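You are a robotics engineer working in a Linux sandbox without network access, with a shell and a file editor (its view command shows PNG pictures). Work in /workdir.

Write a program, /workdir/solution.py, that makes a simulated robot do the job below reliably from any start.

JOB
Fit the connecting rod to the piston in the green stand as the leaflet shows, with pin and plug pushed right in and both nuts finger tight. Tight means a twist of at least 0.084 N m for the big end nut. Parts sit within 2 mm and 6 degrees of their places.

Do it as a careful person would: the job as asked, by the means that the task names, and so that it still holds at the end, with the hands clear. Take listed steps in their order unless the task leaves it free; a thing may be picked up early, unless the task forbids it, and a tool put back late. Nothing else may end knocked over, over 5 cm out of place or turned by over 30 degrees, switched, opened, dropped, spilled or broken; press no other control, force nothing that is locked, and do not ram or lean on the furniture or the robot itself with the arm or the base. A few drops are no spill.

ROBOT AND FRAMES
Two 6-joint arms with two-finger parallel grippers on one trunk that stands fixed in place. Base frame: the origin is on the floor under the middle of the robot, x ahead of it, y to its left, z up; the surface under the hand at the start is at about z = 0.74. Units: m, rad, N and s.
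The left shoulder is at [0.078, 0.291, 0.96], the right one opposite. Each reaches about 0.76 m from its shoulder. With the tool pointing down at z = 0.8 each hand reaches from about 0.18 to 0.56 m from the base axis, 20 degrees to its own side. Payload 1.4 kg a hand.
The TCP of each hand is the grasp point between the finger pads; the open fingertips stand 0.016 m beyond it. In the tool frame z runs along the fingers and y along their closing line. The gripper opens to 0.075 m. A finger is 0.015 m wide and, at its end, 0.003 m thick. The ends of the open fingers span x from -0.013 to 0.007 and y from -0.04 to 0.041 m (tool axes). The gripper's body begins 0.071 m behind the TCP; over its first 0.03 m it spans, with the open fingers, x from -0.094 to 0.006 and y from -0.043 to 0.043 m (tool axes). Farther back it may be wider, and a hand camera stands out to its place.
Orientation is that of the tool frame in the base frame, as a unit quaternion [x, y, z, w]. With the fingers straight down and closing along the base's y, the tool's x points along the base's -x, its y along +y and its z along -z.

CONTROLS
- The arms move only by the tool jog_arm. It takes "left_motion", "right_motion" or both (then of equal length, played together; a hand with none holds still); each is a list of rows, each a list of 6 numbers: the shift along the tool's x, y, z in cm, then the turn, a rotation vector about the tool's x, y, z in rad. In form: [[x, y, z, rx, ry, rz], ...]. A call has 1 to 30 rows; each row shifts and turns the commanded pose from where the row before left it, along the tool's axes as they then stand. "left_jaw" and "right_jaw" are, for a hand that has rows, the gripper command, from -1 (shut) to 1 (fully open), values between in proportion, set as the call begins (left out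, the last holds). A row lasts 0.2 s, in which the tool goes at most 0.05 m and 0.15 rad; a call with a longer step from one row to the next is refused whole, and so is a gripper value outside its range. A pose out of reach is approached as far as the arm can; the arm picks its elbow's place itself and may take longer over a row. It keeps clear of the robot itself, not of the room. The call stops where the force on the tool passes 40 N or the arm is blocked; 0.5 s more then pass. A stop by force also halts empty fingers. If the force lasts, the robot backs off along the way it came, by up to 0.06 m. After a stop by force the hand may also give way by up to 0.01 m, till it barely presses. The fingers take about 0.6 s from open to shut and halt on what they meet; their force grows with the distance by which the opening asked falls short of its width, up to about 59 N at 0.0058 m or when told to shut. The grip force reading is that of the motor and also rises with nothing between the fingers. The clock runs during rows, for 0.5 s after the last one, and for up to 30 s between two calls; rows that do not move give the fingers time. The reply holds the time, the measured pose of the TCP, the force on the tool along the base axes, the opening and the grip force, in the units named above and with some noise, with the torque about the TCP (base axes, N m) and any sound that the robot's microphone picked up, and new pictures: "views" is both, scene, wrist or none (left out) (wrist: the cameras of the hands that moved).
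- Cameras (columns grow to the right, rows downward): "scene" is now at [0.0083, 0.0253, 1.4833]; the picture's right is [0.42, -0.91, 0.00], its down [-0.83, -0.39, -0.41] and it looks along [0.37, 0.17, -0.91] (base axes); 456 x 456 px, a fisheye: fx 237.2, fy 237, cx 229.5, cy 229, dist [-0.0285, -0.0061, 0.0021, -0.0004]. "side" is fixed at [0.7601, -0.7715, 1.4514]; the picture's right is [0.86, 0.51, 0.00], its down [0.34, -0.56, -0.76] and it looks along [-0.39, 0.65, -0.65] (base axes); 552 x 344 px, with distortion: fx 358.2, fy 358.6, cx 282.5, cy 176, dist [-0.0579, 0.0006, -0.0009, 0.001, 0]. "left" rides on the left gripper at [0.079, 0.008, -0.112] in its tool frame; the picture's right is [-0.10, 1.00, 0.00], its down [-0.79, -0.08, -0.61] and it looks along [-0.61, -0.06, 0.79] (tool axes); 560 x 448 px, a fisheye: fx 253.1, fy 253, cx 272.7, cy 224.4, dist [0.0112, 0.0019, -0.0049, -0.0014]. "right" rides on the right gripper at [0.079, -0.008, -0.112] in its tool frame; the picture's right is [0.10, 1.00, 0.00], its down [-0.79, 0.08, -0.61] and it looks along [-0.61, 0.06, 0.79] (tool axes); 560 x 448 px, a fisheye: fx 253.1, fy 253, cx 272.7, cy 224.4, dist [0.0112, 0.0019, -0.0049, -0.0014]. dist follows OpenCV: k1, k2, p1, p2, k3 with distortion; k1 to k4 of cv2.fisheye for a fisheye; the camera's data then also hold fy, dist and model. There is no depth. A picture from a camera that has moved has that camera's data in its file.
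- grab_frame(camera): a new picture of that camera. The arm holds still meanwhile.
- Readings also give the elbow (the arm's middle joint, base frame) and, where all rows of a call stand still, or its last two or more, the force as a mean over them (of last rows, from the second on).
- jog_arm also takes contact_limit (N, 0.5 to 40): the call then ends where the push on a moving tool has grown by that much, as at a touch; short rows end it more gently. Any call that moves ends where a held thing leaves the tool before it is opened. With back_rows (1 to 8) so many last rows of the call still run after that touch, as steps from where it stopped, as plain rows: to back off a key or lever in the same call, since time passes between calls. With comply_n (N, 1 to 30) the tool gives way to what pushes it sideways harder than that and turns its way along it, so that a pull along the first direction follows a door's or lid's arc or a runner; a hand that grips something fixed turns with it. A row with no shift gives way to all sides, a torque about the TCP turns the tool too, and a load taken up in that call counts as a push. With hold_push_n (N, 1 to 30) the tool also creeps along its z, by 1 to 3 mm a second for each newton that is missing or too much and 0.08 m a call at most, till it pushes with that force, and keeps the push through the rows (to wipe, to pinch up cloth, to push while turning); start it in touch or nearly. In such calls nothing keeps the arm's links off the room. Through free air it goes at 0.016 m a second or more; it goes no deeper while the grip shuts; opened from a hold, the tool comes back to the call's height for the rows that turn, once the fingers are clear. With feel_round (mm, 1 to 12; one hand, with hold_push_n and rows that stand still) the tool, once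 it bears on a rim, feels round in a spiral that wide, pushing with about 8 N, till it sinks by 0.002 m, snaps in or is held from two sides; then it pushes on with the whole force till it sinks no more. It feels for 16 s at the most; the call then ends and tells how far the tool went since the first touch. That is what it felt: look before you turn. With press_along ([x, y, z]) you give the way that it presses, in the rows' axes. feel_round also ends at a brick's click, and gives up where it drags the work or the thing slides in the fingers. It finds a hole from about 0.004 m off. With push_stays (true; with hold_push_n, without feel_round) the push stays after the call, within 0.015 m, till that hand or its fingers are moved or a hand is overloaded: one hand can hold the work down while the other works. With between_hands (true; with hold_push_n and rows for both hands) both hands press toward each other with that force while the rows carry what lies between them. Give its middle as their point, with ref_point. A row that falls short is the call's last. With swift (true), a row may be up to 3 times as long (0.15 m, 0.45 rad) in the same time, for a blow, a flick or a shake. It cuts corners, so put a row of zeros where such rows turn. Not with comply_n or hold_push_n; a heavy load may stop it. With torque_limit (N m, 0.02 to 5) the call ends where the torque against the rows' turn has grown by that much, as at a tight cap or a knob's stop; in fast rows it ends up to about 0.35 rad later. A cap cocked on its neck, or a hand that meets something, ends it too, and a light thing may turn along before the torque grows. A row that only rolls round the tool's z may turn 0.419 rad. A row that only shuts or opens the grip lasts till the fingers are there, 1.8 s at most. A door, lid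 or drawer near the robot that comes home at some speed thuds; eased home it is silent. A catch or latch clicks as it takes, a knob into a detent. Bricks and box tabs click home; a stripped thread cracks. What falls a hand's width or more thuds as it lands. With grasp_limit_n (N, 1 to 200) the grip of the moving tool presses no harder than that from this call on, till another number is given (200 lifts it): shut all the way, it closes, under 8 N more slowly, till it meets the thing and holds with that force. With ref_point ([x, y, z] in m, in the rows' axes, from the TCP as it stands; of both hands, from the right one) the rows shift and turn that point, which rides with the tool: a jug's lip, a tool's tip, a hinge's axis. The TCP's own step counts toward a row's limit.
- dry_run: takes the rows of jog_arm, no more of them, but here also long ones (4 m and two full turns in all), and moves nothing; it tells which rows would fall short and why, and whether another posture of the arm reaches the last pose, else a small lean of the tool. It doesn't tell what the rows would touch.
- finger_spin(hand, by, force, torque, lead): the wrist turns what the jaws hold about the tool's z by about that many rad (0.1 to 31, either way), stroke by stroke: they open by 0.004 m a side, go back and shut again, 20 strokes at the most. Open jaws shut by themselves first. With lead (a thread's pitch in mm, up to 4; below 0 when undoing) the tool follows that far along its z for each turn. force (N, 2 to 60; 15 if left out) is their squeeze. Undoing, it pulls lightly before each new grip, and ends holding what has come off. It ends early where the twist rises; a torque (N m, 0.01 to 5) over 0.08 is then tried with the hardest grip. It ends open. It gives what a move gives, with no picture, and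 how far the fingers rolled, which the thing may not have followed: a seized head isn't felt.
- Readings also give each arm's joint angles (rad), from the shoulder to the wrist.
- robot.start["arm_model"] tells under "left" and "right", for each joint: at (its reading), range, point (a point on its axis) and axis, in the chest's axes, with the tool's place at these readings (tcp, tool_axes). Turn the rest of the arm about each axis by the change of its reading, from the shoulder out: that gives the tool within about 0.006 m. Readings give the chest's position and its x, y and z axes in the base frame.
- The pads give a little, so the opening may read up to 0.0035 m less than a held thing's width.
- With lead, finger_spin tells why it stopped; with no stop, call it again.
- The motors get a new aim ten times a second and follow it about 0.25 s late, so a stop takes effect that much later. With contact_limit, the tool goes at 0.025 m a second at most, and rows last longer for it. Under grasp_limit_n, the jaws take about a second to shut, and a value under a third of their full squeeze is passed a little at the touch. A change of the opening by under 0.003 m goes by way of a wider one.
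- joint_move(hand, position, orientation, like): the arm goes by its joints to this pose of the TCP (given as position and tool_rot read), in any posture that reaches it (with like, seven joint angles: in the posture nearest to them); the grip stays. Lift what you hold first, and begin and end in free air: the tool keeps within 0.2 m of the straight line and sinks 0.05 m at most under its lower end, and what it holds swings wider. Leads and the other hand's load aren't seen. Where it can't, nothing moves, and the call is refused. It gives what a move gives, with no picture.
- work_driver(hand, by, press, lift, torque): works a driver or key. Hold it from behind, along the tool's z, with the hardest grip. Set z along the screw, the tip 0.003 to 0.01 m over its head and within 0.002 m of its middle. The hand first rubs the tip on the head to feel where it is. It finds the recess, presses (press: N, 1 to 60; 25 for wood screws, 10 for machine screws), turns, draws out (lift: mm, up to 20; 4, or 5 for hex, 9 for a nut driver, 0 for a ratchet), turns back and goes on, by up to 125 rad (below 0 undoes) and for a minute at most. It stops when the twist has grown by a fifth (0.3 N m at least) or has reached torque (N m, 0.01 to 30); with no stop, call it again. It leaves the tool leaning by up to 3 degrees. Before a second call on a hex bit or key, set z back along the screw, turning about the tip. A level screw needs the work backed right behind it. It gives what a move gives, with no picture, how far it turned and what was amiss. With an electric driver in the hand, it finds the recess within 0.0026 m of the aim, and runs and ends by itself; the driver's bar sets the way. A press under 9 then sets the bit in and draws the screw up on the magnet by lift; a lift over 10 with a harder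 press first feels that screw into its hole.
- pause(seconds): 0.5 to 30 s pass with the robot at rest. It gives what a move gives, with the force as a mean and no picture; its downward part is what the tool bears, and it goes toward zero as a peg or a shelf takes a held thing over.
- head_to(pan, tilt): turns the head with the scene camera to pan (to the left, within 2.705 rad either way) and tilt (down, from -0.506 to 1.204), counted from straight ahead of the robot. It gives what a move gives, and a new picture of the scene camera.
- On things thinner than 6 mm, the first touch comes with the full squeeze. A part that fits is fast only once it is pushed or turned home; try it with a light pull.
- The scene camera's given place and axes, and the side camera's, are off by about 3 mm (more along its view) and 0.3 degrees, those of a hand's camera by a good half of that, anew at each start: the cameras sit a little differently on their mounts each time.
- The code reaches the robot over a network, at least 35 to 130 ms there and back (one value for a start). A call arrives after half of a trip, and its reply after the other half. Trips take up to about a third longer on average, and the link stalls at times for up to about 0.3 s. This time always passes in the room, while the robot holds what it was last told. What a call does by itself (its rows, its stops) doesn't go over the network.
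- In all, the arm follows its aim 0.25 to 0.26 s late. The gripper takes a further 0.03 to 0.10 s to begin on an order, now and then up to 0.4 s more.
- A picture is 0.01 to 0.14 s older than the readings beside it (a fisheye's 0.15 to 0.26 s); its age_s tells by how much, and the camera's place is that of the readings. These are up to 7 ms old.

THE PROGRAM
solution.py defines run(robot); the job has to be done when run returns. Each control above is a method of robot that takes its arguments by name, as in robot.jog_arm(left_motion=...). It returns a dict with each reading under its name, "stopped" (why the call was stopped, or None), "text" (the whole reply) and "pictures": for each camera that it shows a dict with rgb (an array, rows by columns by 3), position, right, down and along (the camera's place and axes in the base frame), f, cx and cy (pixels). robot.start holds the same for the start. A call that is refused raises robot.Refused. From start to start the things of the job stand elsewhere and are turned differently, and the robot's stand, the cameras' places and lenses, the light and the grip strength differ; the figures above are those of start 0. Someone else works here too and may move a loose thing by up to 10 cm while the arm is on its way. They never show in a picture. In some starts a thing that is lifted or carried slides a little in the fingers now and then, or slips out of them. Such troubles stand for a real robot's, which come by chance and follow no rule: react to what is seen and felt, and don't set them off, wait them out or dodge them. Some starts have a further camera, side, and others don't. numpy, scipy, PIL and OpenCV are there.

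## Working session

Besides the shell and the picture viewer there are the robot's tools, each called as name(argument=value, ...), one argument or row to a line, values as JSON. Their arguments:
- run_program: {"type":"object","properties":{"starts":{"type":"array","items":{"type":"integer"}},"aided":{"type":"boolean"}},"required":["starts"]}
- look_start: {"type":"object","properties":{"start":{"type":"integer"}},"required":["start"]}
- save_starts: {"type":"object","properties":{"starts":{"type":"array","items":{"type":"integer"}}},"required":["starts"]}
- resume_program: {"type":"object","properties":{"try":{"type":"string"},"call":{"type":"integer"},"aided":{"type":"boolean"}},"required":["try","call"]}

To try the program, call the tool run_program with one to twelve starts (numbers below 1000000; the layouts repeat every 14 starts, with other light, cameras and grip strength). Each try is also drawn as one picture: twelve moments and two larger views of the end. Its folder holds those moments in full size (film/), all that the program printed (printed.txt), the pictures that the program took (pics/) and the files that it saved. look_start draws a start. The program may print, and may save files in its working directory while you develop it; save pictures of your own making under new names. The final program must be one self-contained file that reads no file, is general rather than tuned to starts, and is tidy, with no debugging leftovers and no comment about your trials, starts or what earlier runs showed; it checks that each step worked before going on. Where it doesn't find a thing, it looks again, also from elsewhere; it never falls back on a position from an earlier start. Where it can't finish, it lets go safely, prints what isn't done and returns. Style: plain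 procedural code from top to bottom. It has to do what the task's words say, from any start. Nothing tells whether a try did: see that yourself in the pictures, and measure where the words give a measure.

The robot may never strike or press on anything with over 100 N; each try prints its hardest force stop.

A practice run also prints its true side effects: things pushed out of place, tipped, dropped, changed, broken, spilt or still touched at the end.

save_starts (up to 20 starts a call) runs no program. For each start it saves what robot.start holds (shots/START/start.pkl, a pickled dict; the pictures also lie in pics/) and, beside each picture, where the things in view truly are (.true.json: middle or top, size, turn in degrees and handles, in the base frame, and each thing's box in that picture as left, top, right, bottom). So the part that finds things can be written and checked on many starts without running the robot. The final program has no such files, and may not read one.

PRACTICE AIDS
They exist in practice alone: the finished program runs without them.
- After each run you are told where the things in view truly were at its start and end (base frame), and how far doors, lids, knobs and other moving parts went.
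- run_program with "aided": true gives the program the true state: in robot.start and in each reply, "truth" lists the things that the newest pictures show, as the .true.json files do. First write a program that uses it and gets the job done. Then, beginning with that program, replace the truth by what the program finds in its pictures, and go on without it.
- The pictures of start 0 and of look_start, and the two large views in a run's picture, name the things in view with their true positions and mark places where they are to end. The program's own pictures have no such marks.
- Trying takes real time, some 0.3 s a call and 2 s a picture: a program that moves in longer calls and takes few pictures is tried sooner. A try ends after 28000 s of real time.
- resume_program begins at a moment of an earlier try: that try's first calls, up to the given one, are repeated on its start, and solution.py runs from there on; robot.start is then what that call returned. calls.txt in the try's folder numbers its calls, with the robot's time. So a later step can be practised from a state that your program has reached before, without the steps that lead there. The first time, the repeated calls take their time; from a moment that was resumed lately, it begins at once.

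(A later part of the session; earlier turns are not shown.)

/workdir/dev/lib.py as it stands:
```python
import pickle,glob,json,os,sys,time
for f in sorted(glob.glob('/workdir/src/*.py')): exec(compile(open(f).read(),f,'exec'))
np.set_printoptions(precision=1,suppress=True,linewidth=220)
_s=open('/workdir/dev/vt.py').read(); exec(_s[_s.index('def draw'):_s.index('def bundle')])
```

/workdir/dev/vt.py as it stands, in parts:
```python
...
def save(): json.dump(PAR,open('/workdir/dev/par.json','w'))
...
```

```bash
cd /workdir; cat src/30_shapes.py src/40_vision.py src/45_spot.py
```

```text
# ---------------------------------------------------------------- the things of the job, in mm
# Each has the axes of the stand when it is fitted: x the way the pin goes in, y from post to post, z up.

BORE_Z, JOINT_Z, CAP_TOP, STUD_Y, FACE_X = 45.4, 151.4, 175.3, 26.15, -27.2
LEAFLET_LEAN = shift(z=5) @ turn(EY * 30.3 * DEG)


def arc(radius, z, side):
    return [(-radius * np.cos(a), z + side * radius * np.sin(a)) for a in np.linspace(0, np.pi, 17)]


def stand_mesh():
    pieces = [cuboid((-42.16, 42.16), (-72, 72), (0, 13), GREEN), round_z(tube(29.1, 32.93, 13, 23), CREAM, n=40)]
    pocket = mirrored([(16.1, 127.2), (16.1, 148.42), (12.7, 148.42), (10.16, 144.2), (10.16, 135.5)])
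    for side in (1, -1):
        pieces.append(cuboid((-16.17, 16.17), (side * 33.7, side * 47.43), (13, 148.42), GREEN))
        pieces.append(loft([[(x, side * y, z) for x, z in pocket] for y in (27.5, 33.7)], STEEL))
        pieces += [hexagon(10.08, 13, 19.4, STEEL, (x, side * 60.53)) for x in (-29.23, 29.23)]
    return join(*pieces)


def piston_mesh():
    def wall(radius, side):
        start = np.arcsin(13.08 / radius)
        return [(radius * np.cos(a), side * radius * np.sin(a)) for a in np.linspace(start, np.pi - start, 18)]

    crown = [(np.clip(30.12 * np.cos(a), FACE_X, -FACE_X), 30.12 * np.sin(a)) for a in np.arange(48) * np.pi / 24]
    pieces = [loft([[(x, y, z) for x, y in crown] for z in (14, 55.7)], STEEL),
              placed(round_x(tube(0.01, 9.11, FACE_X - 0.02, FACE_X + 1), STEEL), shift(z=BORE_Z))]
    for side in (1, -1):
        skirt = wall(30.12, side) + wall(26.17, side)[::-1]
        pieces.append(loft([[(x, y, z) for x, y in skirt] for z in (55.6, 67.77)], STEEL))
        pieces.append(plate(mirrored([(12.9, 55.5), (9.13, 58.6)]), side * 10.37, side * 27.17, STEEL))
    solid = join(*pieces)
    solid["paint"][(np.abs(solid["edge"][..., 2] / MM - 55.6) < 0.2).all(1)] = UNSEEN
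    return solid


def rod_mesh():
    big_end = mirrored([(33, 106), (33, 90.3), (21.2, 90.3), (10.15, 79.6)]) + arc(17.23, 106, -1)
    eye = [(8.7, -8.7), (11.4, -8.7), (12.1, -8), (12.1, 8), (11.4, 8.7), (8.7, 8.7)]
    stud = [(0.01, 106), (3.8, 106), (3.8, 145), (2.8, 146), (0.01, 146)]
    return join(plate(big_end, -9.1, 9.1, STEEL), plate(mirrored([(6.28, 9), (9.74, 79.61)]), -5.1, 5.1, STEEL),
                round_x(eye, STEEL), *[round_z(stud, UNSEEN, (0, y), 12) for y in (-STUD_Y, STUD_Y)])


def shell_mesh(half=-1, flange=10.2):
    side = [(14.55, 12.55), (20, 12.55), (20, flange), (16.9, flange)]
    return round_x([(r, -x) for r, x in side] + side[::-1], COPPER, half)


def cap_mesh():
    outline = mirrored([(33, 0), (33, 23.8), (19.34, 23.8), (19.34, 16.5), (9.1, 22.8)]) + arc(16.5, 0, 1)
    holes = [round_z(tube(0.01, 4.56, 22.8, 23.81), STEEL, (0, y), 16) for y in (-STUD_Y, STUD_Y)]
    return join(plate(outline, -9.33, 9.33, STEEL), shell_mesh(1, 9.33), *holes)


def hand_mesh(gap):
    sections = [(13.84, 6.25, -6.37, 3.02), (-15, 8.31, -27.39, 6.15), (-45, 8.57, -45.38, 18.28),
                (-60, 9.55, -75.78, 23.23)]
    fingers = [loft([[(x, side * (gap / 2 + y), z) for x, y in ((a, 0), (a, thick), (b, 0.6 * thick), (b, 0))]
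                     for z, a, b, thick in sections], BLACK) for side in (1, -1)]
    return join(*fingers, cuboid((-94, 2), (-46, 46), (-80, -63), UNSEEN))


MESH = dict(
    stand=stand_mesh(), piston=piston_mesh(), rod=rod_mesh(), shell=shell_mesh(), cap=cap_mesh(),
    pin=round_x([(5.4, -20.5), (7.05, -20.5), (7.9, -19.65), (7.9, 19.65), (7.05, 20.5), (5.4, 20.5)], STEEL),
    plug=round_x([(0.01, -10), (7.7, -10), (8.15, -9.5), (8.15, -3), (4.73, -3), (4.73, 8.5), (3.3, 10), (0.01, 10)],
                 COPPER),
    nut=join(hexagon(13.2, 0, 12.5, BLACK), round_z(tube(0.01, 4.85, 11.5, 12.51), BLACK, n=16)),
    block=join(cuboid((-27.5, 27.5), (-72, 72), (0, 9), CREAM),
               *[cuboid((-12.9, 12.9), (y - 1.3, y + 1.3), (9, 12.4), CREAM) for y in (-30.9, -59.7)]),
    leaflet=join(placed(cuboid((0, 3), (-211, 211), (0, 302), CREAM), LEAFLET_LEAN),
                 cuboid((0, 193), (-211, 211), (0, 3), UNSEEN)))

BOXES = dict(
    stand=[((-43, -72, 0), (43, 72, 20)), ((-16.5, 27.5, 0), (16.5, 47.5, 148.5)),
           ((-16.5, -47.5, 0), (16.5, -27.5, 148.5))],
    piston=[((-27.5, -30, 0), (27.5, 30, 68))],
    rod=[((-9, -12, -12), (9, 12, 82)), ((-9.5, -33, 84), (9.5, 33, 106)), ((-4, -30, 106), (4, 30, 146))],
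    shell=[((-12.5, -20, -20), (12.5, 20, 0))], cap=[((-12.5, -33, 0), (12.5, 33, 24))],
    pin=[((-20.5, -8, -8), (20.5, 8, 8))], plug=[((-10, -8, -8), (10, 8, 8))],
    nut=[((-7.5, -6.5, 0), (7.5, 6.5, 12.5))], block=[((-28, -73, 0), (28, 73, 10))])


# ---------------------------------------------------------------- cameras

def make_view(picture, camera_pose):
    """A picture with the pose of its camera; 'masks' lists meshes that hide things in it."""
    image = picture["rgb"].astype(np.float32)
    fine = image - cv2.GaussianBlur(image, (0, 0), 1.5)
    grain = 1.5 * np.median(np.abs(fine[image.sum(2) > 60]))
    return dict(image=image, grain=max(grain, 0.7), T=camera_pose, masks=[], edges=[], dist=np.array(picture["dist"]),
                focal=np.array([picture["f"], picture["fy"]]), centre=np.array([picture["cx"], picture["cy"]]))


def stated_pose(picture):
    return pose(square(np.array([picture["right"], picture["down"], picture["along"]]).T), picture["position"])


def fisheye(view, angle):
    k, a2 = view["dist"], angle ** 2
    return 1 + a2 * (k[0] + a2 * (k[1] + a2 * (k[2] + a2 * k[3])))


def project(view, points):
    p = (points - view["T"][:3, 3]) @ view["T"][:3, :3]
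    r = np.hypot(p[..., 0], p[..., 1]) + 1e-12
    angle = np.minimum(np.arctan2(r, p[..., 2]), 1.4)
    return p[..., :2] * (angle * fisheye(view, angle) / r)[..., None] * view["focal"] + view["centre"]


def rays(view, pixels):
    d = (pixels - view["centre"]) / view["focal"]
    angle = r = np.minimum(norm(d), 1.3)
    for _ in range(4):
        angle = r / fisheye(view, angle)
    local = np.concatenate([unit(d) * np.sin(angle)[..., None], np.cos(angle)[..., None]], -1)
    return local @ view["T"][:3, :3].T


def on_level(view, pixels, z):
    """Where the pixels' rays meet a level plane."""
    d, eye = rays(view, pixels), view["T"][:3, 3]
    return eye + d * ((z - eye[2]) / np.minimum(d[..., 2], -1e-3))[..., None]


def in_frame(view, pixels, border=4):
    size = np.array(view["image"].shape[1::-1])
    inside = ((pixels > border) & (pixels < size - 1 - border)).all(-1)
    return inside & (norm((pixels - view["centre"]) / view["focal"]) < 1.04)


def lookup(image, pixels):
    pixels = pixels.astype(np.float32)
    return cv2.remap(image, pixels[..., 0], pixels[..., 1], cv2.INTER_LINEAR, borderMode=cv2.BORDER_REPLICATE)


# ---------------------------------------------------------------- fitting meshes to the edges in pictures

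def hidden(eye, points, solid, slack=0.4 * MM):
    """Which points the solid hides from the eye."""
    corners = solid["tri"] - eye
    volume = np.linalg.det(corners)
    front = ((corners[:, 0] * solid["normal"]).sum(1) < 0) & (np.abs(volume) > 1e-13)
    corners = corners[front]
    dual = np.cross(corners[:, [1, 2, 0]], corners[:, [2, 0, 1]]) / volume[front, None, None]
    sight = points - eye
    sight = (sight - slack * unit(sight)).T
    a, b, c = (dual[:, i] @ sight for i in range(3))
    return solid["sign"][front] @ ((a > 0) & (b > 0) & (c > 0) & (a + b + c > 1)) > 0


def edge_samples(view, solid, masks=(), spacing=3.0):
    """Points on the visible edges of a placed solid, with each edge's outward normal in the picture."""
    eye = view["T"][:3, 3]
    facing = np.einsum("efk,ek->ef", solid["flanks"], eye - solid["edge"].mean(1)) > 0
    rim = facing[:, 0] != facing[:, 1]
    crease = facing.all(1) & ((solid["flanks"][:, 0] * solid["flanks"][:, 1]).sum(1) < 0.85)
    chosen = np.flatnonzero((rim | crease) & (solid["paint"] != UNSEEN))
    ends = project(view, solid["edge"][chosen])
    length = norm(ends[:, 1] - ends[:, 0]) + 1e-6
    run = np.cumsum(length)
    marks = np.arange(spacing / 2, run[-1], spacing)
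    which = np.searchsorted(run, marks)
    index, share = chosen[which], 1 - (run[which] - marks) / length[which]
    a, b = solid["edge"][index, 0], solid["edge"][index, 1]
    point = a + share[:, None] * (b - a)
    lifted = point + 0.05 * MM * unit(solid["flanks"][index].sum(1))
    pixel = project(view, point)
    normal = unit(project(view, point + 0.1 * MM * unit(b - a)) - pixel)[:, ::-1] * [1, -1]
    normal *= np.where(((project(view, lifted) - pixel) * normal).sum(1) < 0, -1, 1)[:, None]
    keep = in_frame(view, pixel)
    for other in (solid, *masks, *view["masks"]):
        keep[keep] = ~hidden(eye, lifted[keep], other)
    found = dict(point=point, pixel=pixel, normal=normal, rim=rim[index], paint=solid["paint"][index],
                 index=index, share=share)
    return {key: value[keep] for key, value in found.items()}


def edge_offsets(view, samples, reach):
    """For each sample, how far along its normal the picture has an edge, and how clear that is (0 to 1)."""
    normal, step = samples["normal"], 0.5
    offsets = np.arange(-reach - 1.5, reach + 1.6, step)
    line = samples["pixel"][:, None] + offsets[:, None] * normal[:, None]
    tangent = (normal[:, ::-1] * [1, -1])[:, None]
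    profile = sum(lookup(view["image"], line + side * tangent) for side in (-1.2, 0, 1.2)) / 3
    profile = profile ** 2 / (2 * profile.mean((1, 2), keepdims=True) + 2)
    slope = profile[:, 3:] - profile[:, :-3]
    grey = slope.mean(2, keepdims=True)
    slope = np.sqrt(grey[..., 0] ** 2 + 3 * ((slope - grey) ** 2).mean(2))
    before, here, after = slope[:, :-2], slope[:, 1:-1], slope[:, 2:]
    offsets = (offsets[3:] + offsets[:-3])[1:-1] / 2
    clear = here ** 2 / (here ** 2 + (2 + 2 * view["grain"]) ** 2)
    merit = ((here >= before) & (here > after)) * clear * here ** 0.3 * np.exp(-(offsets / reach) ** 2)
    best = (np.arange(len(merit)), merit.argmax(1))
    peak = 0.5 * (after - before)[best] / np.maximum((2 * here - before - after)[best], 1e-6)
    return offsets[best[1]] + step * np.clip(peak, -0.5, 0.5), clear[best] ** 2 * (merit[best] > 0)


def crowded(samples):
    """Samples with another edge so near that the picture blurs the two into one."""
    apart = samples["pixel"][None] - samples["pixel"][:, None]
    normal = samples["normal"]
    across = np.abs((apart * normal[:, None]).sum(2))
    return ((across > 0.6) & (across < 2.8) & (norm(apart) < 3.2) & (np.abs(normal @ normal.T) > 0.9)).any(1)


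def pixel_rates(view, samples, about):
    """How far each sample moves along its normal (px) as its solid is nudged about a point."""
    point, normal = samples["point"], samples["normal"]
    rate = np.stack([((project(view, point + 1e-5 * e) - samples["pixel"]) * normal).sum(1) for e in np.eye(3)], 1)
    return np.hstack([rate, np.cross(point - about, rate)]) / 1e-5


def edge_terms(view, solid, masks, reach):
    """Samples of a placed solid, their offsets to the picture's edges (px), and their weights."""
    samples = edge_samples(view, solid, masks, spacing=2.0 if reach < 3 else 3.0)
    if "only" in view:
        keep = samples["rim"] & (samples["paint"] == view["only"])
        samples = {key: value[keep] for key, value in samples.items()}
    if not len(samples["point"]):
        return samples, np.zeros(0), np.zeros(0)
    offset, clear = edge_offsets(view, samples, reach)
    trust = np.where(crowded(samples), 0.15, 1.0) * np.where(samples["rim"], 1.0, 0.5)
    samples["match"] = np.sqrt(clear) * np.exp(-0.5 * (offset / 0.7) ** 2)
    samples["trust"] = trust
    return samples, offset, clear * trust


def fit(views, solid, guess, covariance, masks=(), reaches=(7, 5, 4, 3, 2.5, 2, 2), begin=None):
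    """The pose of a solid, near the guess, that lays its edges on those in the views.

    Returns the pose, the information that the pictures hold about it, and the share of edges that match."""
    T = guess if begin is None else begin
    stiffness = np.linalg.inv(covariance)
    for reach in reaches:
        here = placed(solid, T)
        terms = [(view, *edge_terms(view, here, masks, reach)) for view in views]
        terms = [t for t in terms if len(t[2])]
        if sum(len(t[2]) for t in terms) < 8:
            return guess, np.zeros((6, 6)), 0.0
        rates = np.vstack([pixel_rates(view, samples, T[:3, 3]) for view, samples, _, _ in terms])
        offset, weight = (np.concatenate([t[i] for t in terms]) for i in (2, 3))
        step = np.zeros(6)
        for scale in reach * np.array([0.6, 0.4, 0.25, 0.25]):
            w = weight / (1 + ((offset - rates @ step) / scale) ** 2) ** 2 / (0.3 * reach) ** 2
            information = rates.T @ (rates * w[:, None])
            step = np.linalg.solve(information + stiffness, rates.T @ (w * offset) + stiffness @ between(T, guess))
        T = nudge(T, step)
    match, trust = (np.concatenate([t[1][key] for t in terms]) for key in ("match", "trust"))
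    return T, information, float(match @ trust / trust.sum())


def search(view, solid, guess, covariance, masks):
    """Like fit, from several beginnings where the guess may be many pixels off."""
    middle = apply(guess, solid["edge"].mean((0, 1)))
    pixel = project(view, middle)
    rates = (project(view, middle + 1e-4 * np.eye(3)) - pixel).T / 1e-4 @ carried(middle - guess[:3, 3])[:3]
    doubt = np.sqrt(np.linalg.eigvalsh(rates @ covariance @ rates.T)[-1])
    masks = [m for m in masks if overlap(view, placed(solid, guess), m, 3 * doubt + 8)]
    samples = edge_samples(view, placed(solid, guess), masks)
    if doubt < 2.5 or not len(samples["point"]):
        return fit([view], solid, guess, covariance, masks, reaches=(5, 4, 3, 2.5, 2, 2))
    steps = likely_shifts(view, samples, int(min(3 * doubt, 60)))
    fits = [fit([view], solid, guess, covariance, masks, begin=swung(view, guess, pixel, step)) for step in steps]
    return max(fits, key=lambda f: f[2] - 0.004 * between(guess, f[0]) @ np.linalg.solve(covariance, between(guess, f[0])))


def overlap(view, a, b, border):
    a, b = project(view, a["edge"][:, 0]), project(view, b["edge"][:, 0])
    return (a.min(0) < b.max(0) + border).all() and (b.min(0) < a.max(0) + border).all()


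def edge_maps(view):
    """The cosine and sine of twice the direction of the picture's edges, scaled by how clear they are."""
    if not view["edges"]:
        image = cv2.GaussianBlur(view["image"], (0, 0), 0.8)
        dx, dy = (cv2.Sobel(image, cv2.CV_32F, *order) / 8 for order in ((1, 0), (0, 1)))
        xx, xy, yy = (dx * dx).sum(2), (dx * dy).sum(2), (dy * dy).sum(2)
        floor = 3 * (1 + view["grain"]) ** 2
        view["edges"] = [cv2.GaussianBlur(np.float32(x / (xx + yy + floor)), (0, 0), 1.0) for x in (xx - yy, 2 * xy)]
    return view["edges"]


def gathered(shade, pixels, weights, reach):
    """For each shift up to the reach, what the weighted pixels gather from a one-channel image."""
    spots = np.round(pixels).astype(int)
    low = spots.min(0)
    stamp = np.zeros(np.ptp(spots, axis=0)[::-1] + 1, np.float32)
    np.add.at(stamp, tuple((spots - low).T[::-1]), weights)
    size = np.array(stamp.shape[::-1]) + 2 * reach
    patch = cv2.warpAffine(shade, np.c_[np.eye(2), reach - low], tuple(map(int, size)), flags=cv2.INTER_NEAREST)
    return cv2.matchTemplate(patch, stamp, cv2.TM_CCORR)


def likely_shifts(view, samples, reach):
    """No shift, and the two shifts (px) that lay the samples best on the picture's edges."""
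    x, y = samples["normal"].T
    total = sum(gathered(shade, samples["pixel"], weights, reach)
                for shade, weights in zip(edge_maps(view), (x * x - y * y, 2 * x * y)))
    steps = [np.zeros(2)]
    for _ in range(2):
        at = cv2.minMaxLoc(total)[3]
        cv2.circle(total, at, 6, -1e9, -1)
        steps += [np.subtract(at, reach)] * int(norm(np.subtract(at, reach)) > 3)
    return steps


def swung(view, T, pixel, step):
    """T swung about the camera so that what showed at a pixel shows a step away."""
    a, b = rays(view, np.array([pixel, pixel + step]))
    return turn(unit(np.cross(a, b)) * np.arccos(min(a @ b, 1)), view["T"][:3, 3]) @ T


# ---------------------------------------------------------------- spotting things on the bench by colour and outline

PAINT = dict(stand=GREEN, leaflet=CREAM, block=CREAM, rod=STEEL, cap=STEEL, pin=STEEL, shell=COPPER, plug=COPPER,
             nut=BLACK)
SPOTTED = dict(block=0.5, rod=0.42, cap=0.33, pin=0.3, shell=0.15, plug=0.1, nut=0.25)

# The ways in which each thing can rest on the bench, the usual one first, and the turn after which each repeats.
ON_END, UPSIDE_DOWN, HALF_TURN = turn(-EY * 90 * DEG), turn(EX * np.pi), turn(EZ * np.pi)
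RESTS = dict(
    stand=[(shift(), 180)], leaflet=[(shift(), 360)], block=[(shift(), 180)],
    rod=[(shift(z=9.3) @ ON_END, 360), (shift(z=12.1) @ turn(EX * 77 * DEG), 360)],
    cap=[(shift(), 180), (shift(z=12.5) @ ON_END, 360), (shift(z=23.8) @ UPSIDE_DOWN, 180)],
    shell=[(shift(z=20), 180), (shift(z=12.5) @ ON_END, 360), (UPSIDE_DOWN, 180)],
    pin=[(shift(z=7.9), 180), (shift(z=20.5) @ ON_END, 15)],
    plug=[(shift(z=7) @ turn(EY * 17 * DEG), 360), (shift(z=10) @ ON_END, 15)],
    nut=[(shift(), 60), (shift(z=6.5) @ turn(EX * 90 * DEG), 180)])


def grown(mask, border):
    return cv2.dilate(np.uint8(mask), np.ones((2 * border + 1,) * 2, np.uint8)) > 0


def silhouette(view, solid, border=0):
    """A mask of the pixels that a placed solid covers, and where its corner lies in the picture."""
    front = ((solid["tri"][:, 0] - view["T"][:3, 3]) * solid["normal"]).sum(1) < 0
    corners = project(view, solid["tri"][front])
    low = np.floor(corners.min((0, 1))).astype(int) - border
    count = np.zeros(2 * (np.ceil(corners.max((0, 1))).astype(int) + border + 1 - low)[::-1], np.int16)
    for triangle, sign in zip(np.int32((corners - low + 0.25) * 32), solid["sign"][front]):
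        count += cv2.fillConvexPoly(np.zeros_like(count), triangle, int(sign), shift=4)
    return cv2.resize(np.float32(count > 0), None, fx=0.5, fy=0.5, interpolation=cv2.INTER_AREA) > 0.6, low


def covered(view, solids, border):
    """A mask of the whole picture: the pixels on or near these solids."""
    mask = np.zeros(view["image"].shape[:2], np.uint8)
    for solid in solids:
        ahead = ((solid["tri"] - view["T"][:3, 3]) @ view["T"][:3, 2] > 0.02).all(1)
        for triangle in project(view, solid["tri"][ahead]):
            cv2.fillConvexPoly(mask, np.int32(triangle * 16), 1, shift=4)
    return grown(mask, border)


def paint_maps(view, sort, known, area):
    """How much each pixel looks like a sort of thing and like bare ground, within an area and apart from known solids.

    An area is a pose on the bench or the block and half its length and width."""
    pixels = np.moveaxis(np.indices(view["image"].shape[:2])[::-1], 0, -1).astype(float)
    free = in_frame(view, pixels) & ~covered(view, known, 1) & ~covered(view, view["masks"], 4)
    free &= (np.abs(apply(inv(area[0]), on_level(view, pixels, area[0][2, 3]))[..., :2]) < area[1]).all(-1)
    r, g, b = np.moveaxis(np.log(cv2.GaussianBlur(view["image"], (0, 0), 0.6) + 6), -1, 0)
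    light, warm, green = (r + g + b) / 3, r - b, g - (r + b) / 2
    bare = free & (warm <= np.percentile(warm[free], 45) + 0.05) if free.any() else ~free
    near = cv2.GaussianBlur(np.float32(bare), (0, 0), 14) + 1e-4
    light, warm, green = (x - np.median(x[bare]) for x in (light, warm, green))

    def ramp(x, low, high):
        return np.float32(np.clip((x - low) / (high - low), 0, 1))

    if area[0][2, 3] > BENCH + 0.005:
        shade = np.maximum(ramp(light, -0.15, -0.4), ramp(warm, 0.3, 0.6))
        return shade * free, np.where(free, 1 - shade, np.float32(0.5))
    light, warm = (x - cv2.GaussianBlur(np.float32(x * bare), (0, 0), 14) / near for x in (light, warm))
    copper, leafy = ramp(warm, 0.55, 0.9), ramp(green, 0.1, 0.25) * ramp(warm, 0.6, 0.4)
    shades = {GREEN: leafy, COPPER: copper, BLACK: ramp(light, -0.2, -0.6) * (1 - leafy) * (1 - copper),
              CREAM: ramp(light, 0.1, 0.3) * ramp(warm, 0.1, 0.25),
              STEEL: ramp(warm, 0.07, 0.2) * (1 - leafy) * (1 - copper * (sort == "pin"))}
    ground = ramp(np.abs(light), 0.4, 0.2) * ramp(warm, 0.2, 0.07)
    return shades[PAINT[sort]] * free, np.where(free, ground, np.float32(0.1))


def spot(view, sort, known, area, rests):
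    """Likely resting poses of a sort of thing in an area, best first, each with a score up to 1."""
    shade, ground = paint_maps(view, sort, known, area)
    solid, level, found = MESH[sort], area[0][2, 3], []
    size = np.sort(np.ptp(solid["edge"], axis=(0, 1))) * view["focal"][0] / norm((view["T"] - area[0])[:3, 3])
    heat = cv2.GaussianBlur(shade, (0, 0), size[1] / 4) * cv2.blur(ground, (int(2 * size[2]) + 3,) * 2)
    rim = int(np.clip(size[0] / 4, 2, 6))
    for _ in range(6):
        _, peak, _, pixel = cv2.minMaxLoc(heat)
        cv2.circle(heat, pixel, int(0.6 * size[2] + 2), 0, -1)
        if peak < 0.02:
            break
        tried = []
        for rest, period in rests:
            for yaw in np.arange(0, period, 10) * DEG:
                T = turn(EZ * yaw) @ rest
                centre = (apply(T, solid["edge"]).min((0, 1)) + apply(T, solid["edge"]).max((0, 1))) / 2
                T[:3, 3] += on_level(view, np.array(pixel), level + centre[2]) - centre
                inside, low = silhouette(view, placed(solid, T), rim + 2)
                ring = grown(inside, rim + 1) & ~grown(inside, 1)
                if not inside.any():
                    continue
                reach = int(0.35 * size[2] + 2)
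                a, b = (gathered(image, np.argwhere(mask)[:, ::-1] + low, 1 / mask.sum(), reach)
                        for image, mask in ((shade, inside), (0.5 * (ground + 1 - shade), ring)))
                _, score, _, at = cv2.minMaxLoc(a * b * b)
                ends = on_level(view, np.array([pixel, np.add(pixel, at) - reach]), level + centre[2])
                tried.append((score, pose(p=ends[1] - ends[0]) @ T))
        found += sorted(tried, key=lambda entry: -entry[0])[:1]
    return sorted(found, key=lambda entry: -entry[0])


def best_fit(view, solid, guesses, covariance, masks, random, rounds, shade=None):
    """The best of many fits that begin near the guesses, or near the best one so far.

    With a shade, a fit counts for less where it does not lie on that."""
    def tried(guess):
        T, _, score = fit([view], solid, guess, covariance, masks)
        if shade is None:
            return T, score, score
        inside, low = silhouette(view, placed(solid, T), 6)
        within, around = (lookup(shade, np.argwhere(mask)[None, :32000, ::-1] + low).mean() if mask.any() else 0
                          for mask in (inside, grown(inside, 5) & ~grown(inside, 1)))
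        return T, score * min(within / 0.35, 1) + 0.2 * (within - 2 * around - 0.4), score + within - 2 * around

    fits = [tried(T) for T in guesses]
    for _ in range(rounds * bool(fits)):
        fits.append(tried(nudge(max(fits, key=lambda f: f[2])[0], random.multivariate_normal(np.zeros(6), covariance))))
    return max(fits, key=lambda f: f[2], default=(None, 0.0))[:2]
```

```bash
cd /workdir; cat dev/practice.py dev/x5.py dev/build.sh dev/ed.py; cat dev/pv.py; cat src/10_math.py | head -60
```

```text
import pickle, time, os, copy
np.set_printoptions(precision=1, suppress=True, linewidth=200)
DEV = dict(n=0, t0=time.time(), truth={}, clock=0)
def log(*a):
    with open('log.txt', 'a') as f: print('[%d %.0fs %.0fs]' % (DEV['n'], DEV['clock'], time.time() - DEV['t0']), *a, file=f)
def state(job): return copy.deepcopy({k: v for k, v in job.items() if k != 'robot'})
class Spy:
    def __init__(s, robot): s.r = robot; s.start = robot.start; s.Refused = robot.Refused
    def __getattr__(s, name):
        def call(**kw):
            if time.time() - DEV['t0'] > DEV.get('limit', 2500): raise RuntimeError('dev time limit')
            r = getattr(s.r, name)(**kw); DEV['n'] += 1
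            if 'clock' in r: DEV['clock'] = r['clock']; DEV['last'] = r
            if 'clock' in r and 'job' in DEV: trace(DEV['job'], name, kw, r)
            if r.get('truth'): DEV['truth'] = r['truth']
            if r.get('pictures') and 'job' in DEV:
                pickle.dump(dict(pictures=r['pictures'], truth=r.get('truth'), job=state(DEV['job'])), open('p%04d.pkl' % DEV['n'], 'wb'))
            extra = [l for l in r['text'].split('\n') if not l.startswith(('left_', 'right_', 'clock', 'chest', 'head pan', 'left joints allow', 'right joints allow', 'stops so far')) and l] if name != 'grab_frame' and name != 'head_to' else []
            if r['stopped'] or extra: log('NOTE', name, r['stopped'], ' | '.join(extra)[:300])
            return r
        return call
_make_job = make_job
def make_job(robot):
    DEV['job'] = _make_job(Spy(robot)); return DEV['job']
def checkpoint(job, name):
    pickle.dump(dict(state(job), n=DEV['n']), open('ck_%d.pkl' % DEV['n'], 'wb')); log('CHECKPOINT', name)
_search = search
def search(view, solid, guess, cov, masks):
    r = _search(view, solid, guess, cov, masks)
    log('  fit', [k for k in MESH if MESH[k] is solid], '%.2f' % r[2], between(guess, r[0]) * 1e3)
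    return r
_trim = trim
def trim(job, arm, point, target, *a, **k):
    n = DEV['n']; r = _trim(job, arm, point, target, *a, **k); log('  trim', r, DEV['n'] - n, (apply(tool_at(arm), point) - target) * 1e3); return r
def restore(robot, path):
    job = make_job(robot) if 'arm_model' in robot.start and len(robot.start.get('pictures', ())) > 2 else dict(robot=Spy(robot))
    job.update(pickle.load(open('/workdir/runs/' + path, 'rb'))); DEV['job'] = job; DEV['n'] = job.pop('n', 0)
    for h in HANDS: job[h].setdefault('friction', np.zeros((2, 6)))
    job.setdefault('fallen', [])
    if 'tried' not in job: job.update(tried=[], bringer={}); job['furniture'].append((shift(z=960), ((-200, -450, -185), (178, 450, -95))))
    for h, s in (('left', [-1, 1, 1, 1, -1, -1]), ('right', [1] * 6)):
        if 'sense' not in job[h]: job[h].update(sense=np.array(s), zeros=[np.array([0, 0, -.24, .24, -s[4] * np.pi / 2, 0])] * 5)
    return job
def lag(arm): return 'lag %s' % (arm['lag'] * 1e3)


def truth(job, word):
    word = dict(rod='conn', pin='gud').get(word, word.split()[0])
    return [(t['centre'], t['yaw'], t['tilt']) for t in DEV['truth'] if word in t['name']]
def force(arm):
    r = DEV['last']; return np.array(r.get(arm['hand'] + '_mean force', r[arm['hand'] + '_ft_force']))
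import traceback
def guarded(f):
    def run(robot):
        try: f(robot)
        except Exception: log(traceback.format_exc())
    return run
def trace(job, name, kw, r):
    h = DEV['hand'] = next((k.split('_')[0] for k in kw if k.endswith('_motion')), DEV.get('hand', 'left'))
    if 'stand' not in job.get('at', ()): return
    arm = job[h]; m = motor_angles(dict(arm, zeros=list(arm['zeros'])), r); e = ideal_joints(arm, arm['command'])[0] - m; q = m - windup(arm, m, e)[0]; T = inv(job['at']['stand']) @ tool_at(arm, q)
    f = lambda v, p='%.0f': ' '.join(p % x for x in v)
    with open('trace.txt', 'a') as o:
        print(DEV['n'], name[0] + str(len(kw.get(h + '_motion', ''))), h[0], 'tip', f(apply(T, TIP) * 1e3, '%.1f'), '| dq', f((q - arm['q']) * 1e3), '| e', f(e * 1e3),
              '| g %.1f %.0f' % (r[h + '_finger_gap'] * 1e3, r[h + '_finger_force']), '| F', f(r.get(h + '_mean force', r[h + '_ft_force'])), file=o)
run = guarded(run)
#!/bin/bash
cd /workdir; cat src/*.py "$@" > solution.py; python3 -c "import ast;ast.parse(open('solution.py').read())" && wc -l solution.py
def sub(f,a,b):
    f='/workdir/'+f; s=open(f).read(); assert s.count(a)==1,(f,a,s.count(a)); open(f,'w').write(s.replace(a,b))
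def redef(f,name,text):
    """replace a top-level function"""
    import re
    f='/workdir/'+f; s=open(f).read(); m=re.search(r'^def %s\(.*?(?=^\S|\Z)'%name,s,re.S|re.M); assert m,name
    open(f,'w').write(s[:m.start()]+(text.strip('\n')+'\n\n\n' if text.strip() else '')+s[m.end():])
# usage: pv.py dir n [n...] [names=a,b] [zoom=name] [raw=1]: overlays of beliefs
exec(open('/workdir/dev/lib.py').read())
log=print
o=dict(a.split('=') for a in sys.argv if '=' in a); A=[a for a in sys.argv[1:] if '=' not in a]
ims=[]; size=tuple(map(int,o.get('size','600x500').split('x')))
for n in A:
    if 'start' in n: d=n; continue
    P=pickle.load(open(f'runs/{d}/p{int(n):04d}.pkl','rb')); job=P['job']
    hand=[h for h in P['pictures']][0]; pic=P['pictures'][hand]
    if hand=='scene': v=make_view(pic,stated_pose(pic))
    else:
        arm=job[hand]; v=make_view(pic,None); v['arm']=arm; aimed(job,v)
        for nm in o.get('sight','').split(','):
            if nm=='held': sight_held(job,v,spread(1.5,[2,5,2]))
            elif nm: sight(job,v,nm.replace('_',' '))
        aimed(job,v)
    names=[x.replace('_',' ') for x in o.get('names','stand').split(',')]
    box=None
    if 'zoom' in o:
        if o['zoom']=='all': box=[0,0,*v['image'].shape[1::-1]]
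        else:
            z=o['zoom'].replace('_',' '); px=project(v,placed(MESH[kind(z)],where(job,z))['edge'][:,0]); m=float(o.get('m',25)); box=[*(px.min(0)-m),*(px.max(0)+m)]
    sol=[placed(MESH[kind(x)],where(job,x)) for x in names]
    if 'raw' in o: sol=[placed(MESH['nut'],shift(0,0,5000))]
    ims.append(draw(v,sol,box=box,size=size,flip=hand!='scene'))
sheet(ims,int(o.get('cols',2)))
import itertools

import cv2
import numpy as np
from scipy.spatial.transform import Rotation

HANDS = ("left", "right")
MM = 0.001
DEG = np.pi / 180
BENCH = 0.74
EX, EY, EZ = np.eye(3)
TIP = 13.8 * MM * EZ  # the middle of the fingertips, in the tool's frame
STEEL, COPPER, GREEN, BLACK, CREAM, UNSEEN = range(6)


# ---------------------------------------------------------------- poses

def unit(v):
    v = np.asarray(v, float)
    return v / (np.linalg.norm(v, axis=-1, keepdims=True) + 1e-12)


def norm(v):
    return np.linalg.norm(v, axis=-1)


def skew(v):
    return np.cross(np.eye(3), np.asarray(v, float)[..., None, :])


def rot(vector):
    angle, K = norm(vector)[..., None, None], skew(unit(vector))
    return np.eye(3) + np.sin(angle) * K + (1 - np.cos(angle)) * K @ K


def rotvec(R):
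    return Rotation.from_matrix(R).as_rotvec()


def pose(R=np.eye(3), p=(0, 0, 0)):
    T = np.zeros(np.broadcast_shapes(np.shape(R)[:-2], np.shape(p)[:-1]) + (4, 4))
    T[..., :3, :3], T[..., :3, 3], T[..., 3, 3] = R, p, 1
    return T


def shift(x=0.0, y=0.0, z=0.0):
    """A shift given in mm."""
    return pose(p=np.array([x, y, z]) * MM)


def turn(vector, about=np.zeros(3)):
    R = rot(vector)
    return pose(R, about - R @ about)


def inv(T):
    return pose(T[:3, :3].T, -T[:3, :3].T @ T[:3, 3])


def apply(T, points):
```

```bash
cd /workdir; grep -v "fit \[\|survey\|mount\|trim True\|  back" runs/030_start21/log.txt | cut -c1-170 | head -150
```

```text
[52 111s 145s] CHECKPOINT cal
[56 125s 159s] recognise rod 1 0.9379384
[56 125s 162s] plan rod left 2.2 [-0.2  1.   0.1  0.4] []
[64 144s 178s]   shut 18.4 [ 0.1 -0.1  0.7]
[65 147s 181s] grasp rod left 18.4 [-0.1  0.  -0.7  0.   0.   0. ]
[73 165s 201s] recognise rod 1 0.9149561
[73 165s 201s] plan rod left 0.5 None 0.5283294336912967
[79 179s 214s]   shut 18.4 [ 1.3  0.  -1.3]
[80 182s 217s] grasp rod left 18.4 [-1.3  0.   1.3  0.   0.   0. ]
[81 182s 219s] CHECKPOINT rod
[84 189s 230s] slid? 0.615882727069747 0.6195458155636384 [-6.8  0.2 -1.2 -0.8 70.   4.3]
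[86 195s 237s] near [-1.3 -1.8 34.7] [-0.   0.6 -0. ] lag [  1.4 -18.1 -16.5 -73.3  -4.5   3.5]
[88 198s 241s] enter 0 0 [-1.2  0.4 22.7]
[89 199s 243s]   work 0.5 0 [-1.8  0.2  0. ]
[91 202s 246s] enter 0 0 [-0.5  0.9 10.9]
[92 204s 248s]   work 1 0 [-0.6  1.  -0.1]
[93 206s 250s]   work 1 0 [0.2 0.6 5.8]
[94 208s 253s]   work 1 0 [-0.1  0.7 -1.4]
[99 215s 261s] in_work rod True [-0.5  0.4 -1.8] [ 0.  -0.6  0.4] [([0.62, 0.15, 0.852], 89.0, 0)]
[99 215s 261s] CHECKPOINT rodin
[99 215s 261s] CHECKPOINT roddone
[104 235s 278s] recognise block 1 0.97137403
[104 235s 278s] plan pin left 0.8 None 0.8410084669219645
[115 265s 303s]   shut 18.4 [-0.1  0.2  0.5]
[124 276s 313s]   shut 14.6 [-0.3  0.1 -1.1]
[125 279s 316s] grasp pin left 14.6 [0.3 0.  1.1 0.  0.  0. ]
[126 279s 318s] CHECKPOINT pin
[131 286s 331s] near [-51.5  -2.3   0. ] [-0.1 -0.  -0.4] lag [ 2.  -7.2 -0.4 -1.6 -2.  -0.4]
[148 305s 354s]   trim False 9 [-3.7 -1.4 -3.4]
[148 305s 354s] enter 0 0 [-49.3  -1.9  -3.4]
[149 307s 356s]   work 0.5 0 [-6.6 -0.6 -1.8]
[150 309s 358s]   work 1.5 0 [-6.5 -0.4 -2.2]
[151 310s 361s]   work 2.5 0 [-6.4 -0.3 -2.3]
[152 314s 365s]   work 2 1 [-6.6 -0.4 -2.9]
[167 330s 389s]   trim False 9 [-0.8  0.6 -1.2]
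[167 330s 389s] enter 2 0 [-46.5   0.2   0.8]
[168 331s 391s]   work 0.5 0 [-1.2 -0.8 -1.2]
[169 333s 393s]   work 0.5 0 [-1.2 -0.7 -1.5]
[170 334s 396s]   work 1.5 0 [ 1.3 -1.   0.8]
[171 336s 398s]   work 1 0 [-12.3  -0.4  -0.2]
[172 338s 401s]   work 1 0 [-7.7 -0.3 -0.1]
[173 340s 403s]   work 1 0 [-5.3 -0.8 -0.2]
[174 342s 406s]   work 1 0 [-0.7 -0.1  0.1]
[175 343s 409s]   work 1 0 [-0.5 -0.1 -0. ]
[176 345s 411s]   work 2.5 0 [-0.6  0.1 -0.4]
[177 348s 417s]   work 4 1 [ 2.2 -0.3  1.6]
[182 357s 427s] in_work pin False [-21.2  -0.2  -0. ] [ 0. -0. -0.] [([0.6, 0.15, 0.786], -89.0, 90)]
[184 361s 432s] recognise pin 1 0
[190 377s 447s] recognise pin 1 0
[195 392s 461s] recognise pin 1 0
[200 405s 476s] recognise pin 2 0
[202 412s 482s] recognise pin 1 0
[207 430s 497s] recognise pin 1 0.24319893
[211 443s 507s] recognise pin 1 0
[213 448s 515s] recognise pin 2 0
[215 452s 520s] recognise pin 1 0
[218 464s 530s] recognise pin 2 0
[222 479s 544s] recognise pin 1 0
[226 493s 557s] recognise pin 1 0.47679842
[228 498s 563s] recognise pin 1 0.52601576
[228 498s 563s] Traceback (most recent call last):
  File "solution.py", line 1921, in advance
    arm = holder(job, name) or pick(job, name)
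                               ~~~~^^^^^^^^^^^
  File "solution.py", line 1633, in pick
    plan = plan_grasp(job, name)
  File "solution.py", line 1569, in plan_grasp
    raise Unfinished("no hand can take the %s from where it lies to its place" % name)
<run_path>.Unfinished: no hand can take the pin from where it lies to its place

[230 502s 568s] recognise pin 1 0.71571475
[239 521s 596s] recognise pin 1 0.49620762
[241 525s 601s] recognise pin 1 0.48647824
[241 525s 602s] Traceback (most recent call last):
  File "solution.py", line 1921, in advance
    arm = holder(job, name) or pick(job, name)
                               ~~~~^^^^^^^^^^^
  File "solution.py", line 1633, in pick
    plan = plan_grasp(job, name)
  File "solution.py", line 1569, in plan_grasp
    raise Unfinished("no hand can take the %s from where it lies to its place" % name)
<run_path>.Unfinished: no hand can take the pin from where it lies to its place

[250 546s 631s] recognise pin 1 0.5265197
[252 550s 637s] recognise pin 1 0.489127
[252 550s 637s] Traceback (most recent call last):
  File "solution.py", line 1921, in advance
    arm = holder(job, name) or pick(job, name)
                               ~~~~^^^^^^^^^^^
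  File "solution.py", line 1633, in pick
    plan = plan_grasp(job, name)
  File "solution.py", line 1569, in plan_grasp
    raise Unfinished("no hand can take the %s from where it lies to its place" % name)
<run_path>.Unfinished: no hand can take the pin from where it lies to its place

[261 571s 670s] recognise pin 1 0.5169813
[263 575s 677s] recognise pin 1 0.40661412
[263 575s 678s] plan pin right 3.9 [-0.6 -0.4  0.7  0.4] []
[269 589s 691s]   shut 0.0 [-1.2 -0.  -0.1]
[273 595s 701s] recognise pin 1 0.6088352
[275 599s 708s] recognise pin 1 0.48921213
[275 599s 708s] Traceback (most recent call last):
  File "solution.py", line 1921, in advance
    arm = holder(job, name) or pick(job, name)
                               ~~~~^^^^^^^^^^^
  File "solution.py", line 1633, in pick
    plan = plan_grasp(job, name)
  File "solution.py", line 1569, in plan_grasp
    raise Unfinished("no hand can take the %s from where it lies to its place" % name)
<run_path>.Unfinished: no hand can take the pin from where it lies to its place

[277 604s 714s] recognise pin 1 0.5480276
[279 608s 721s] recognise pin 1 0.50571465
[279 608s 721s] plan pin right 4.9 [-0.5 -0.5  0.7  0.4] []
[286 623s 733s]   shut 0.0 [1.  0.6 0.9]
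[290 630s 742s] recognise pin 1 0.5250865
[292 635s 749s] recognise pin 1 0.71162295
[292 635s 750s] Traceback (most recent call last):
  File "solution.py", line 1921, in advance
    arm = holder(job, name) or pick(job, name)
                               ~~~~^^^^^^^^^^^
  File "solution.py", line 1633, in pick
    plan = plan_grasp(job, name)
  File "solution.py", line 1569, in plan_grasp
    raise Unfinished("no hand can take the %s from where it lies to its place" % name)
<run_path>.Unfinished: no hand can take the pin from where it lies to its place

[301 656s 782s] recognise pin 1 0.42188275
[303 661s 790s] recognise pin 1 0.5260414
[303 661s 790s] Traceback (most recent call last):
  File "solution.py", line 1921, in advance
    arm = holder(job, name) or pick(job, name)
                               ~~~~^^^^^^^^^^^
  File "solution.py", line 1633, in pick
    plan = plan_grasp(job, name)
  File "solution.py", line 1569, in plan_grasp
    raise Unfinished("no hand can take the %s from where it lies to its place" % name)
<run_path>.Unfinished: no hand can take the pin from where it lies to its place

[303 661s 790s] Traceback (most recent call last):
  File "solution.py", line 1985, in run
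    fit_part(job, name)
    ~~~~~~~~^^^^^^^^^^^
  File "solution.py", line 1959, in fit_part
    raise Unfinished("the %s would not go home" % name)
<run_path>.Unfinished: the pin would not go home
```

```bash
cd /workdir; grep -n "^\[18[12] " runs/030_start21/log.txt | cut -c1-150; python3 dev/pv.py 030_start21 182 182 226 228 names=stand,piston,pin zoom=all size=700x560
```

```text
119:[182 357s 427s]   fit ['stand'] 0.67 [-0.2 -2.7  0.5 -0.9 -1.8 -4. ]
120:[182 357s 427s]   fit ['piston'] 0.56 [-0.1  0.   0.1 -0.2  0.2  0.7]
121:[182 357s 427s]   fit ['piston'] 0.56 [ 0.7 -0.8 -0.2 -1.   0.3  1.3]
122:[182 357s 427s]   fit ['pin'] 0.27 [-0.1  0.2 -0.2  0.1 -5.8 -4.3]
123:[182 357s 427s]   fit ['pin'] 0.52 [ 0.6  0.4 -1.5  0.5  2.  -0.1]
124:[182 357s 427s] in_work pin False [-21.2  -0.2  -0. ] [ 0. -0. -0.] [([0.6, 0.15, 0.786], -89.0, 90)]
```

View /workdir/v/a.png

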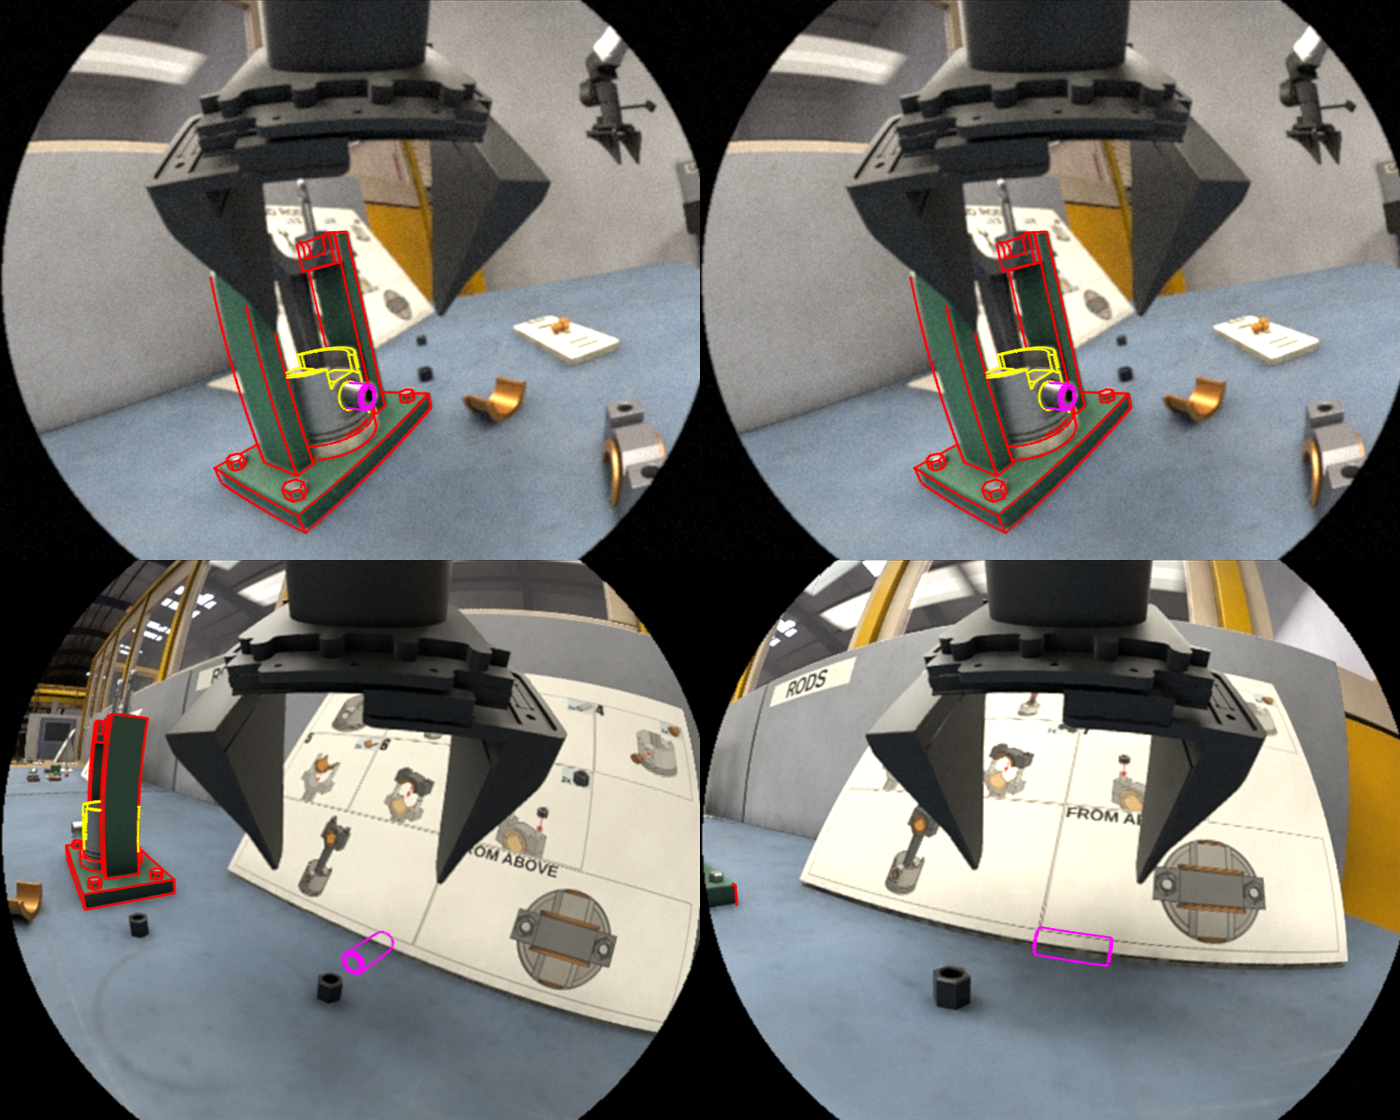

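```bash
cd /workdir; grep -h "in_work pin" runs/0*/log.txt | cut -c1-150; grep -l "in_work pin" runs/0*/log.txt; for d in runs/028_start* runs/030_start* runs/027* ; do grep -B3 "in_work pin" $d/log.txt | grep "fit \['pin\|in_work" | cut -c1-100 | sed "s#^#$d #"; done; python3 dev/pv.py 030_start21 182  names=pin zoom=pin m=20 raw=1 size=700x560; cp v/a.png v/b.png;  python3 dev/pv.py 030_start21 182  names=pin,piston sight=stand,piston zoom=pin m=20 size=700x560; python3 -c "
from PIL import Image
a=Image.open('/workdir/v/a.png');b=Image.open('/workdir/v/b.png');c=Image.new('RGB',(1400,560));c.paste(b.crop((0,0,700,560)),(0,0));c.paste(a.crop((0,0,700,560)),(700,0));c.save('/workdir/v/a.png')"
```

```text
[163 345s 474s] in_work pin True [-21.7   0.1  -0.2] [-0.  -0.2 -0.3] [([0.547, 0.0, 0.786], -91.0, 90)]
[164 335s 484s] in_work pin True [-22.6   0.2  -0.3] [ 0.  -0.2 -0.1] [([0.547, -0.001, 0.786], -90.0, 90)]
[149 304s 430s] in_work pin True [-22.7  -0.8   0.3] [0.  0.3 0.1] [([0.598, 0.15, 0.786], -90.0, 90)]
[237 443s 513s] in_work pin True [-22.    0.6  -0.2] [ 0.  -0.4  0.2] [([0.548, -0.001, 0.786], -88.0, 90)]
[154 295s 356s] in_work pin True [-21.4   0.1  -0.3] [-0.5 -0.5  0.1] [([0.529, -0.317, 0.786], -135.0, 90)]
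[160 304s 377s] in_work pin True [-21.7   0.1  -0.8] [ 0.8 -0.9 -0.5] [([0.529, 0.247, 0.786], -44.0, 90)]
[182 357s 427s] in_work pin False [-21.2  -0.2  -0. ] [ 0. -0. -0.] [([0.6, 0.15, 0.786], -89.0, 90)]
runs/028_start1/log.txt
runs/028_start6/log.txt
runs/028_start7/log.txt
runs/030_start12/log.txt
runs/030_start17/log.txt
runs/030_start18/log.txt
runs/030_start21/log.txt
runs/028_start1 [163 345s 474s]   fit ['pin'] 0.63 [-0.1  0.3 -0.3 -0.7 -2.9 -2.1]
runs/028_start1 [163 345s 474s] in_work pin True [-21.7   0.1  -0.2] [-0.  -0.2 -0.3] [([0.547, 0.0, 0.786], -91.0, 
runs/028_start6 [164 335s 484s]   fit ['pin'] 0.62 [ 0.1 -0.3 -0.3  0.3 -2.8  3. ]
runs/028_start6 [164 335s 484s] in_work pin True [-22.6   0.2  -0.3] [ 0.  -0.2 -0.1] [([0.547, -0.001, 0.786], -90.
runs/028_start7 [149 304s 429s]   fit ['pin'] 0.53 [ 1.3 -0.4  0.3  0.1  5.3  1.7]
runs/028_start7 [149 304s 429s]   fit ['pin'] 0.57 [ 1.4  0.7 -1.6  0.8  4.1  2. ]
runs/028_start7 [149 304s 430s] in_work pin True [-22.7  -0.8   0.3] [0.  0.3 0.1] [([0.598, 0.15, 0.786], -90.0, 90
runs/030_start12 [237 443s 513s]   fit ['pin'] 0.59 [ 0.7 -0.2 -0.3  0.6 -6.4  5.2]
runs/030_start12 [237 443s 513s]   fit ['pin'] 0.58 [ 0.7 -0.2 -0.4  0.1 -0.6  2.6]
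runs/030_start12 [237 443s 513s] in_work pin True [-22.    0.6  -0.2] [ 0.  -0.4  0.2] [([0.548, -0.001, 0.786], -88.
runs/030_start17 [154 295s 355s]   fit ['pin'] 0.55 [-0.7  0.3 -0.4 -8.5 -9.2  2.2]
runs/030_start17 [154 295s 355s]   fit ['pin'] 0.52 [-1.   1.8  0.7 -2.2 -2.7  0.6]
runs/030_start17 [154 295s 356s] in_work pin True [-21.4   0.1  -0.3] [-0.5 -0.5  0.1] [([0.529, -0.317, 0.786], -135
runs/030_start18 [160 304s 377s]   fit ['pin'] 0.35 [-0.  -0.2  0.2 -3.   3.1  1.6]
runs/030_start18 [160 304s 377s]   fit ['pin'] 0.60 [ 0.1  0.6 -1.6 -0.1 -0.1 -0.1]
runs/030_start18 [160 304s 377s] in_work pin True [-21.7   0.1  -0.8] [ 0.8 -0.9 -0.5] [([0.529, 0.247, 0.786], -44.0
runs/030_start21 [182 357s 427s]   fit ['pin'] 0.27 [-0.1  0.2 -0.2  0.1 -5.8 -4.3]
runs/030_start21 [182 357s 427s]   fit ['pin'] 0.52 [ 0.6  0.4 -1.5  0.5  2.  -0.1]
runs/030_start21 [182 357s 427s] in_work pin False [-21.2  -0.2  -0. ] [ 0. -0. -0.] [([0.6, 0.15, 0.786], -89.0, 90)grep: runs/027_start0/log.txt: No such file or directory
```

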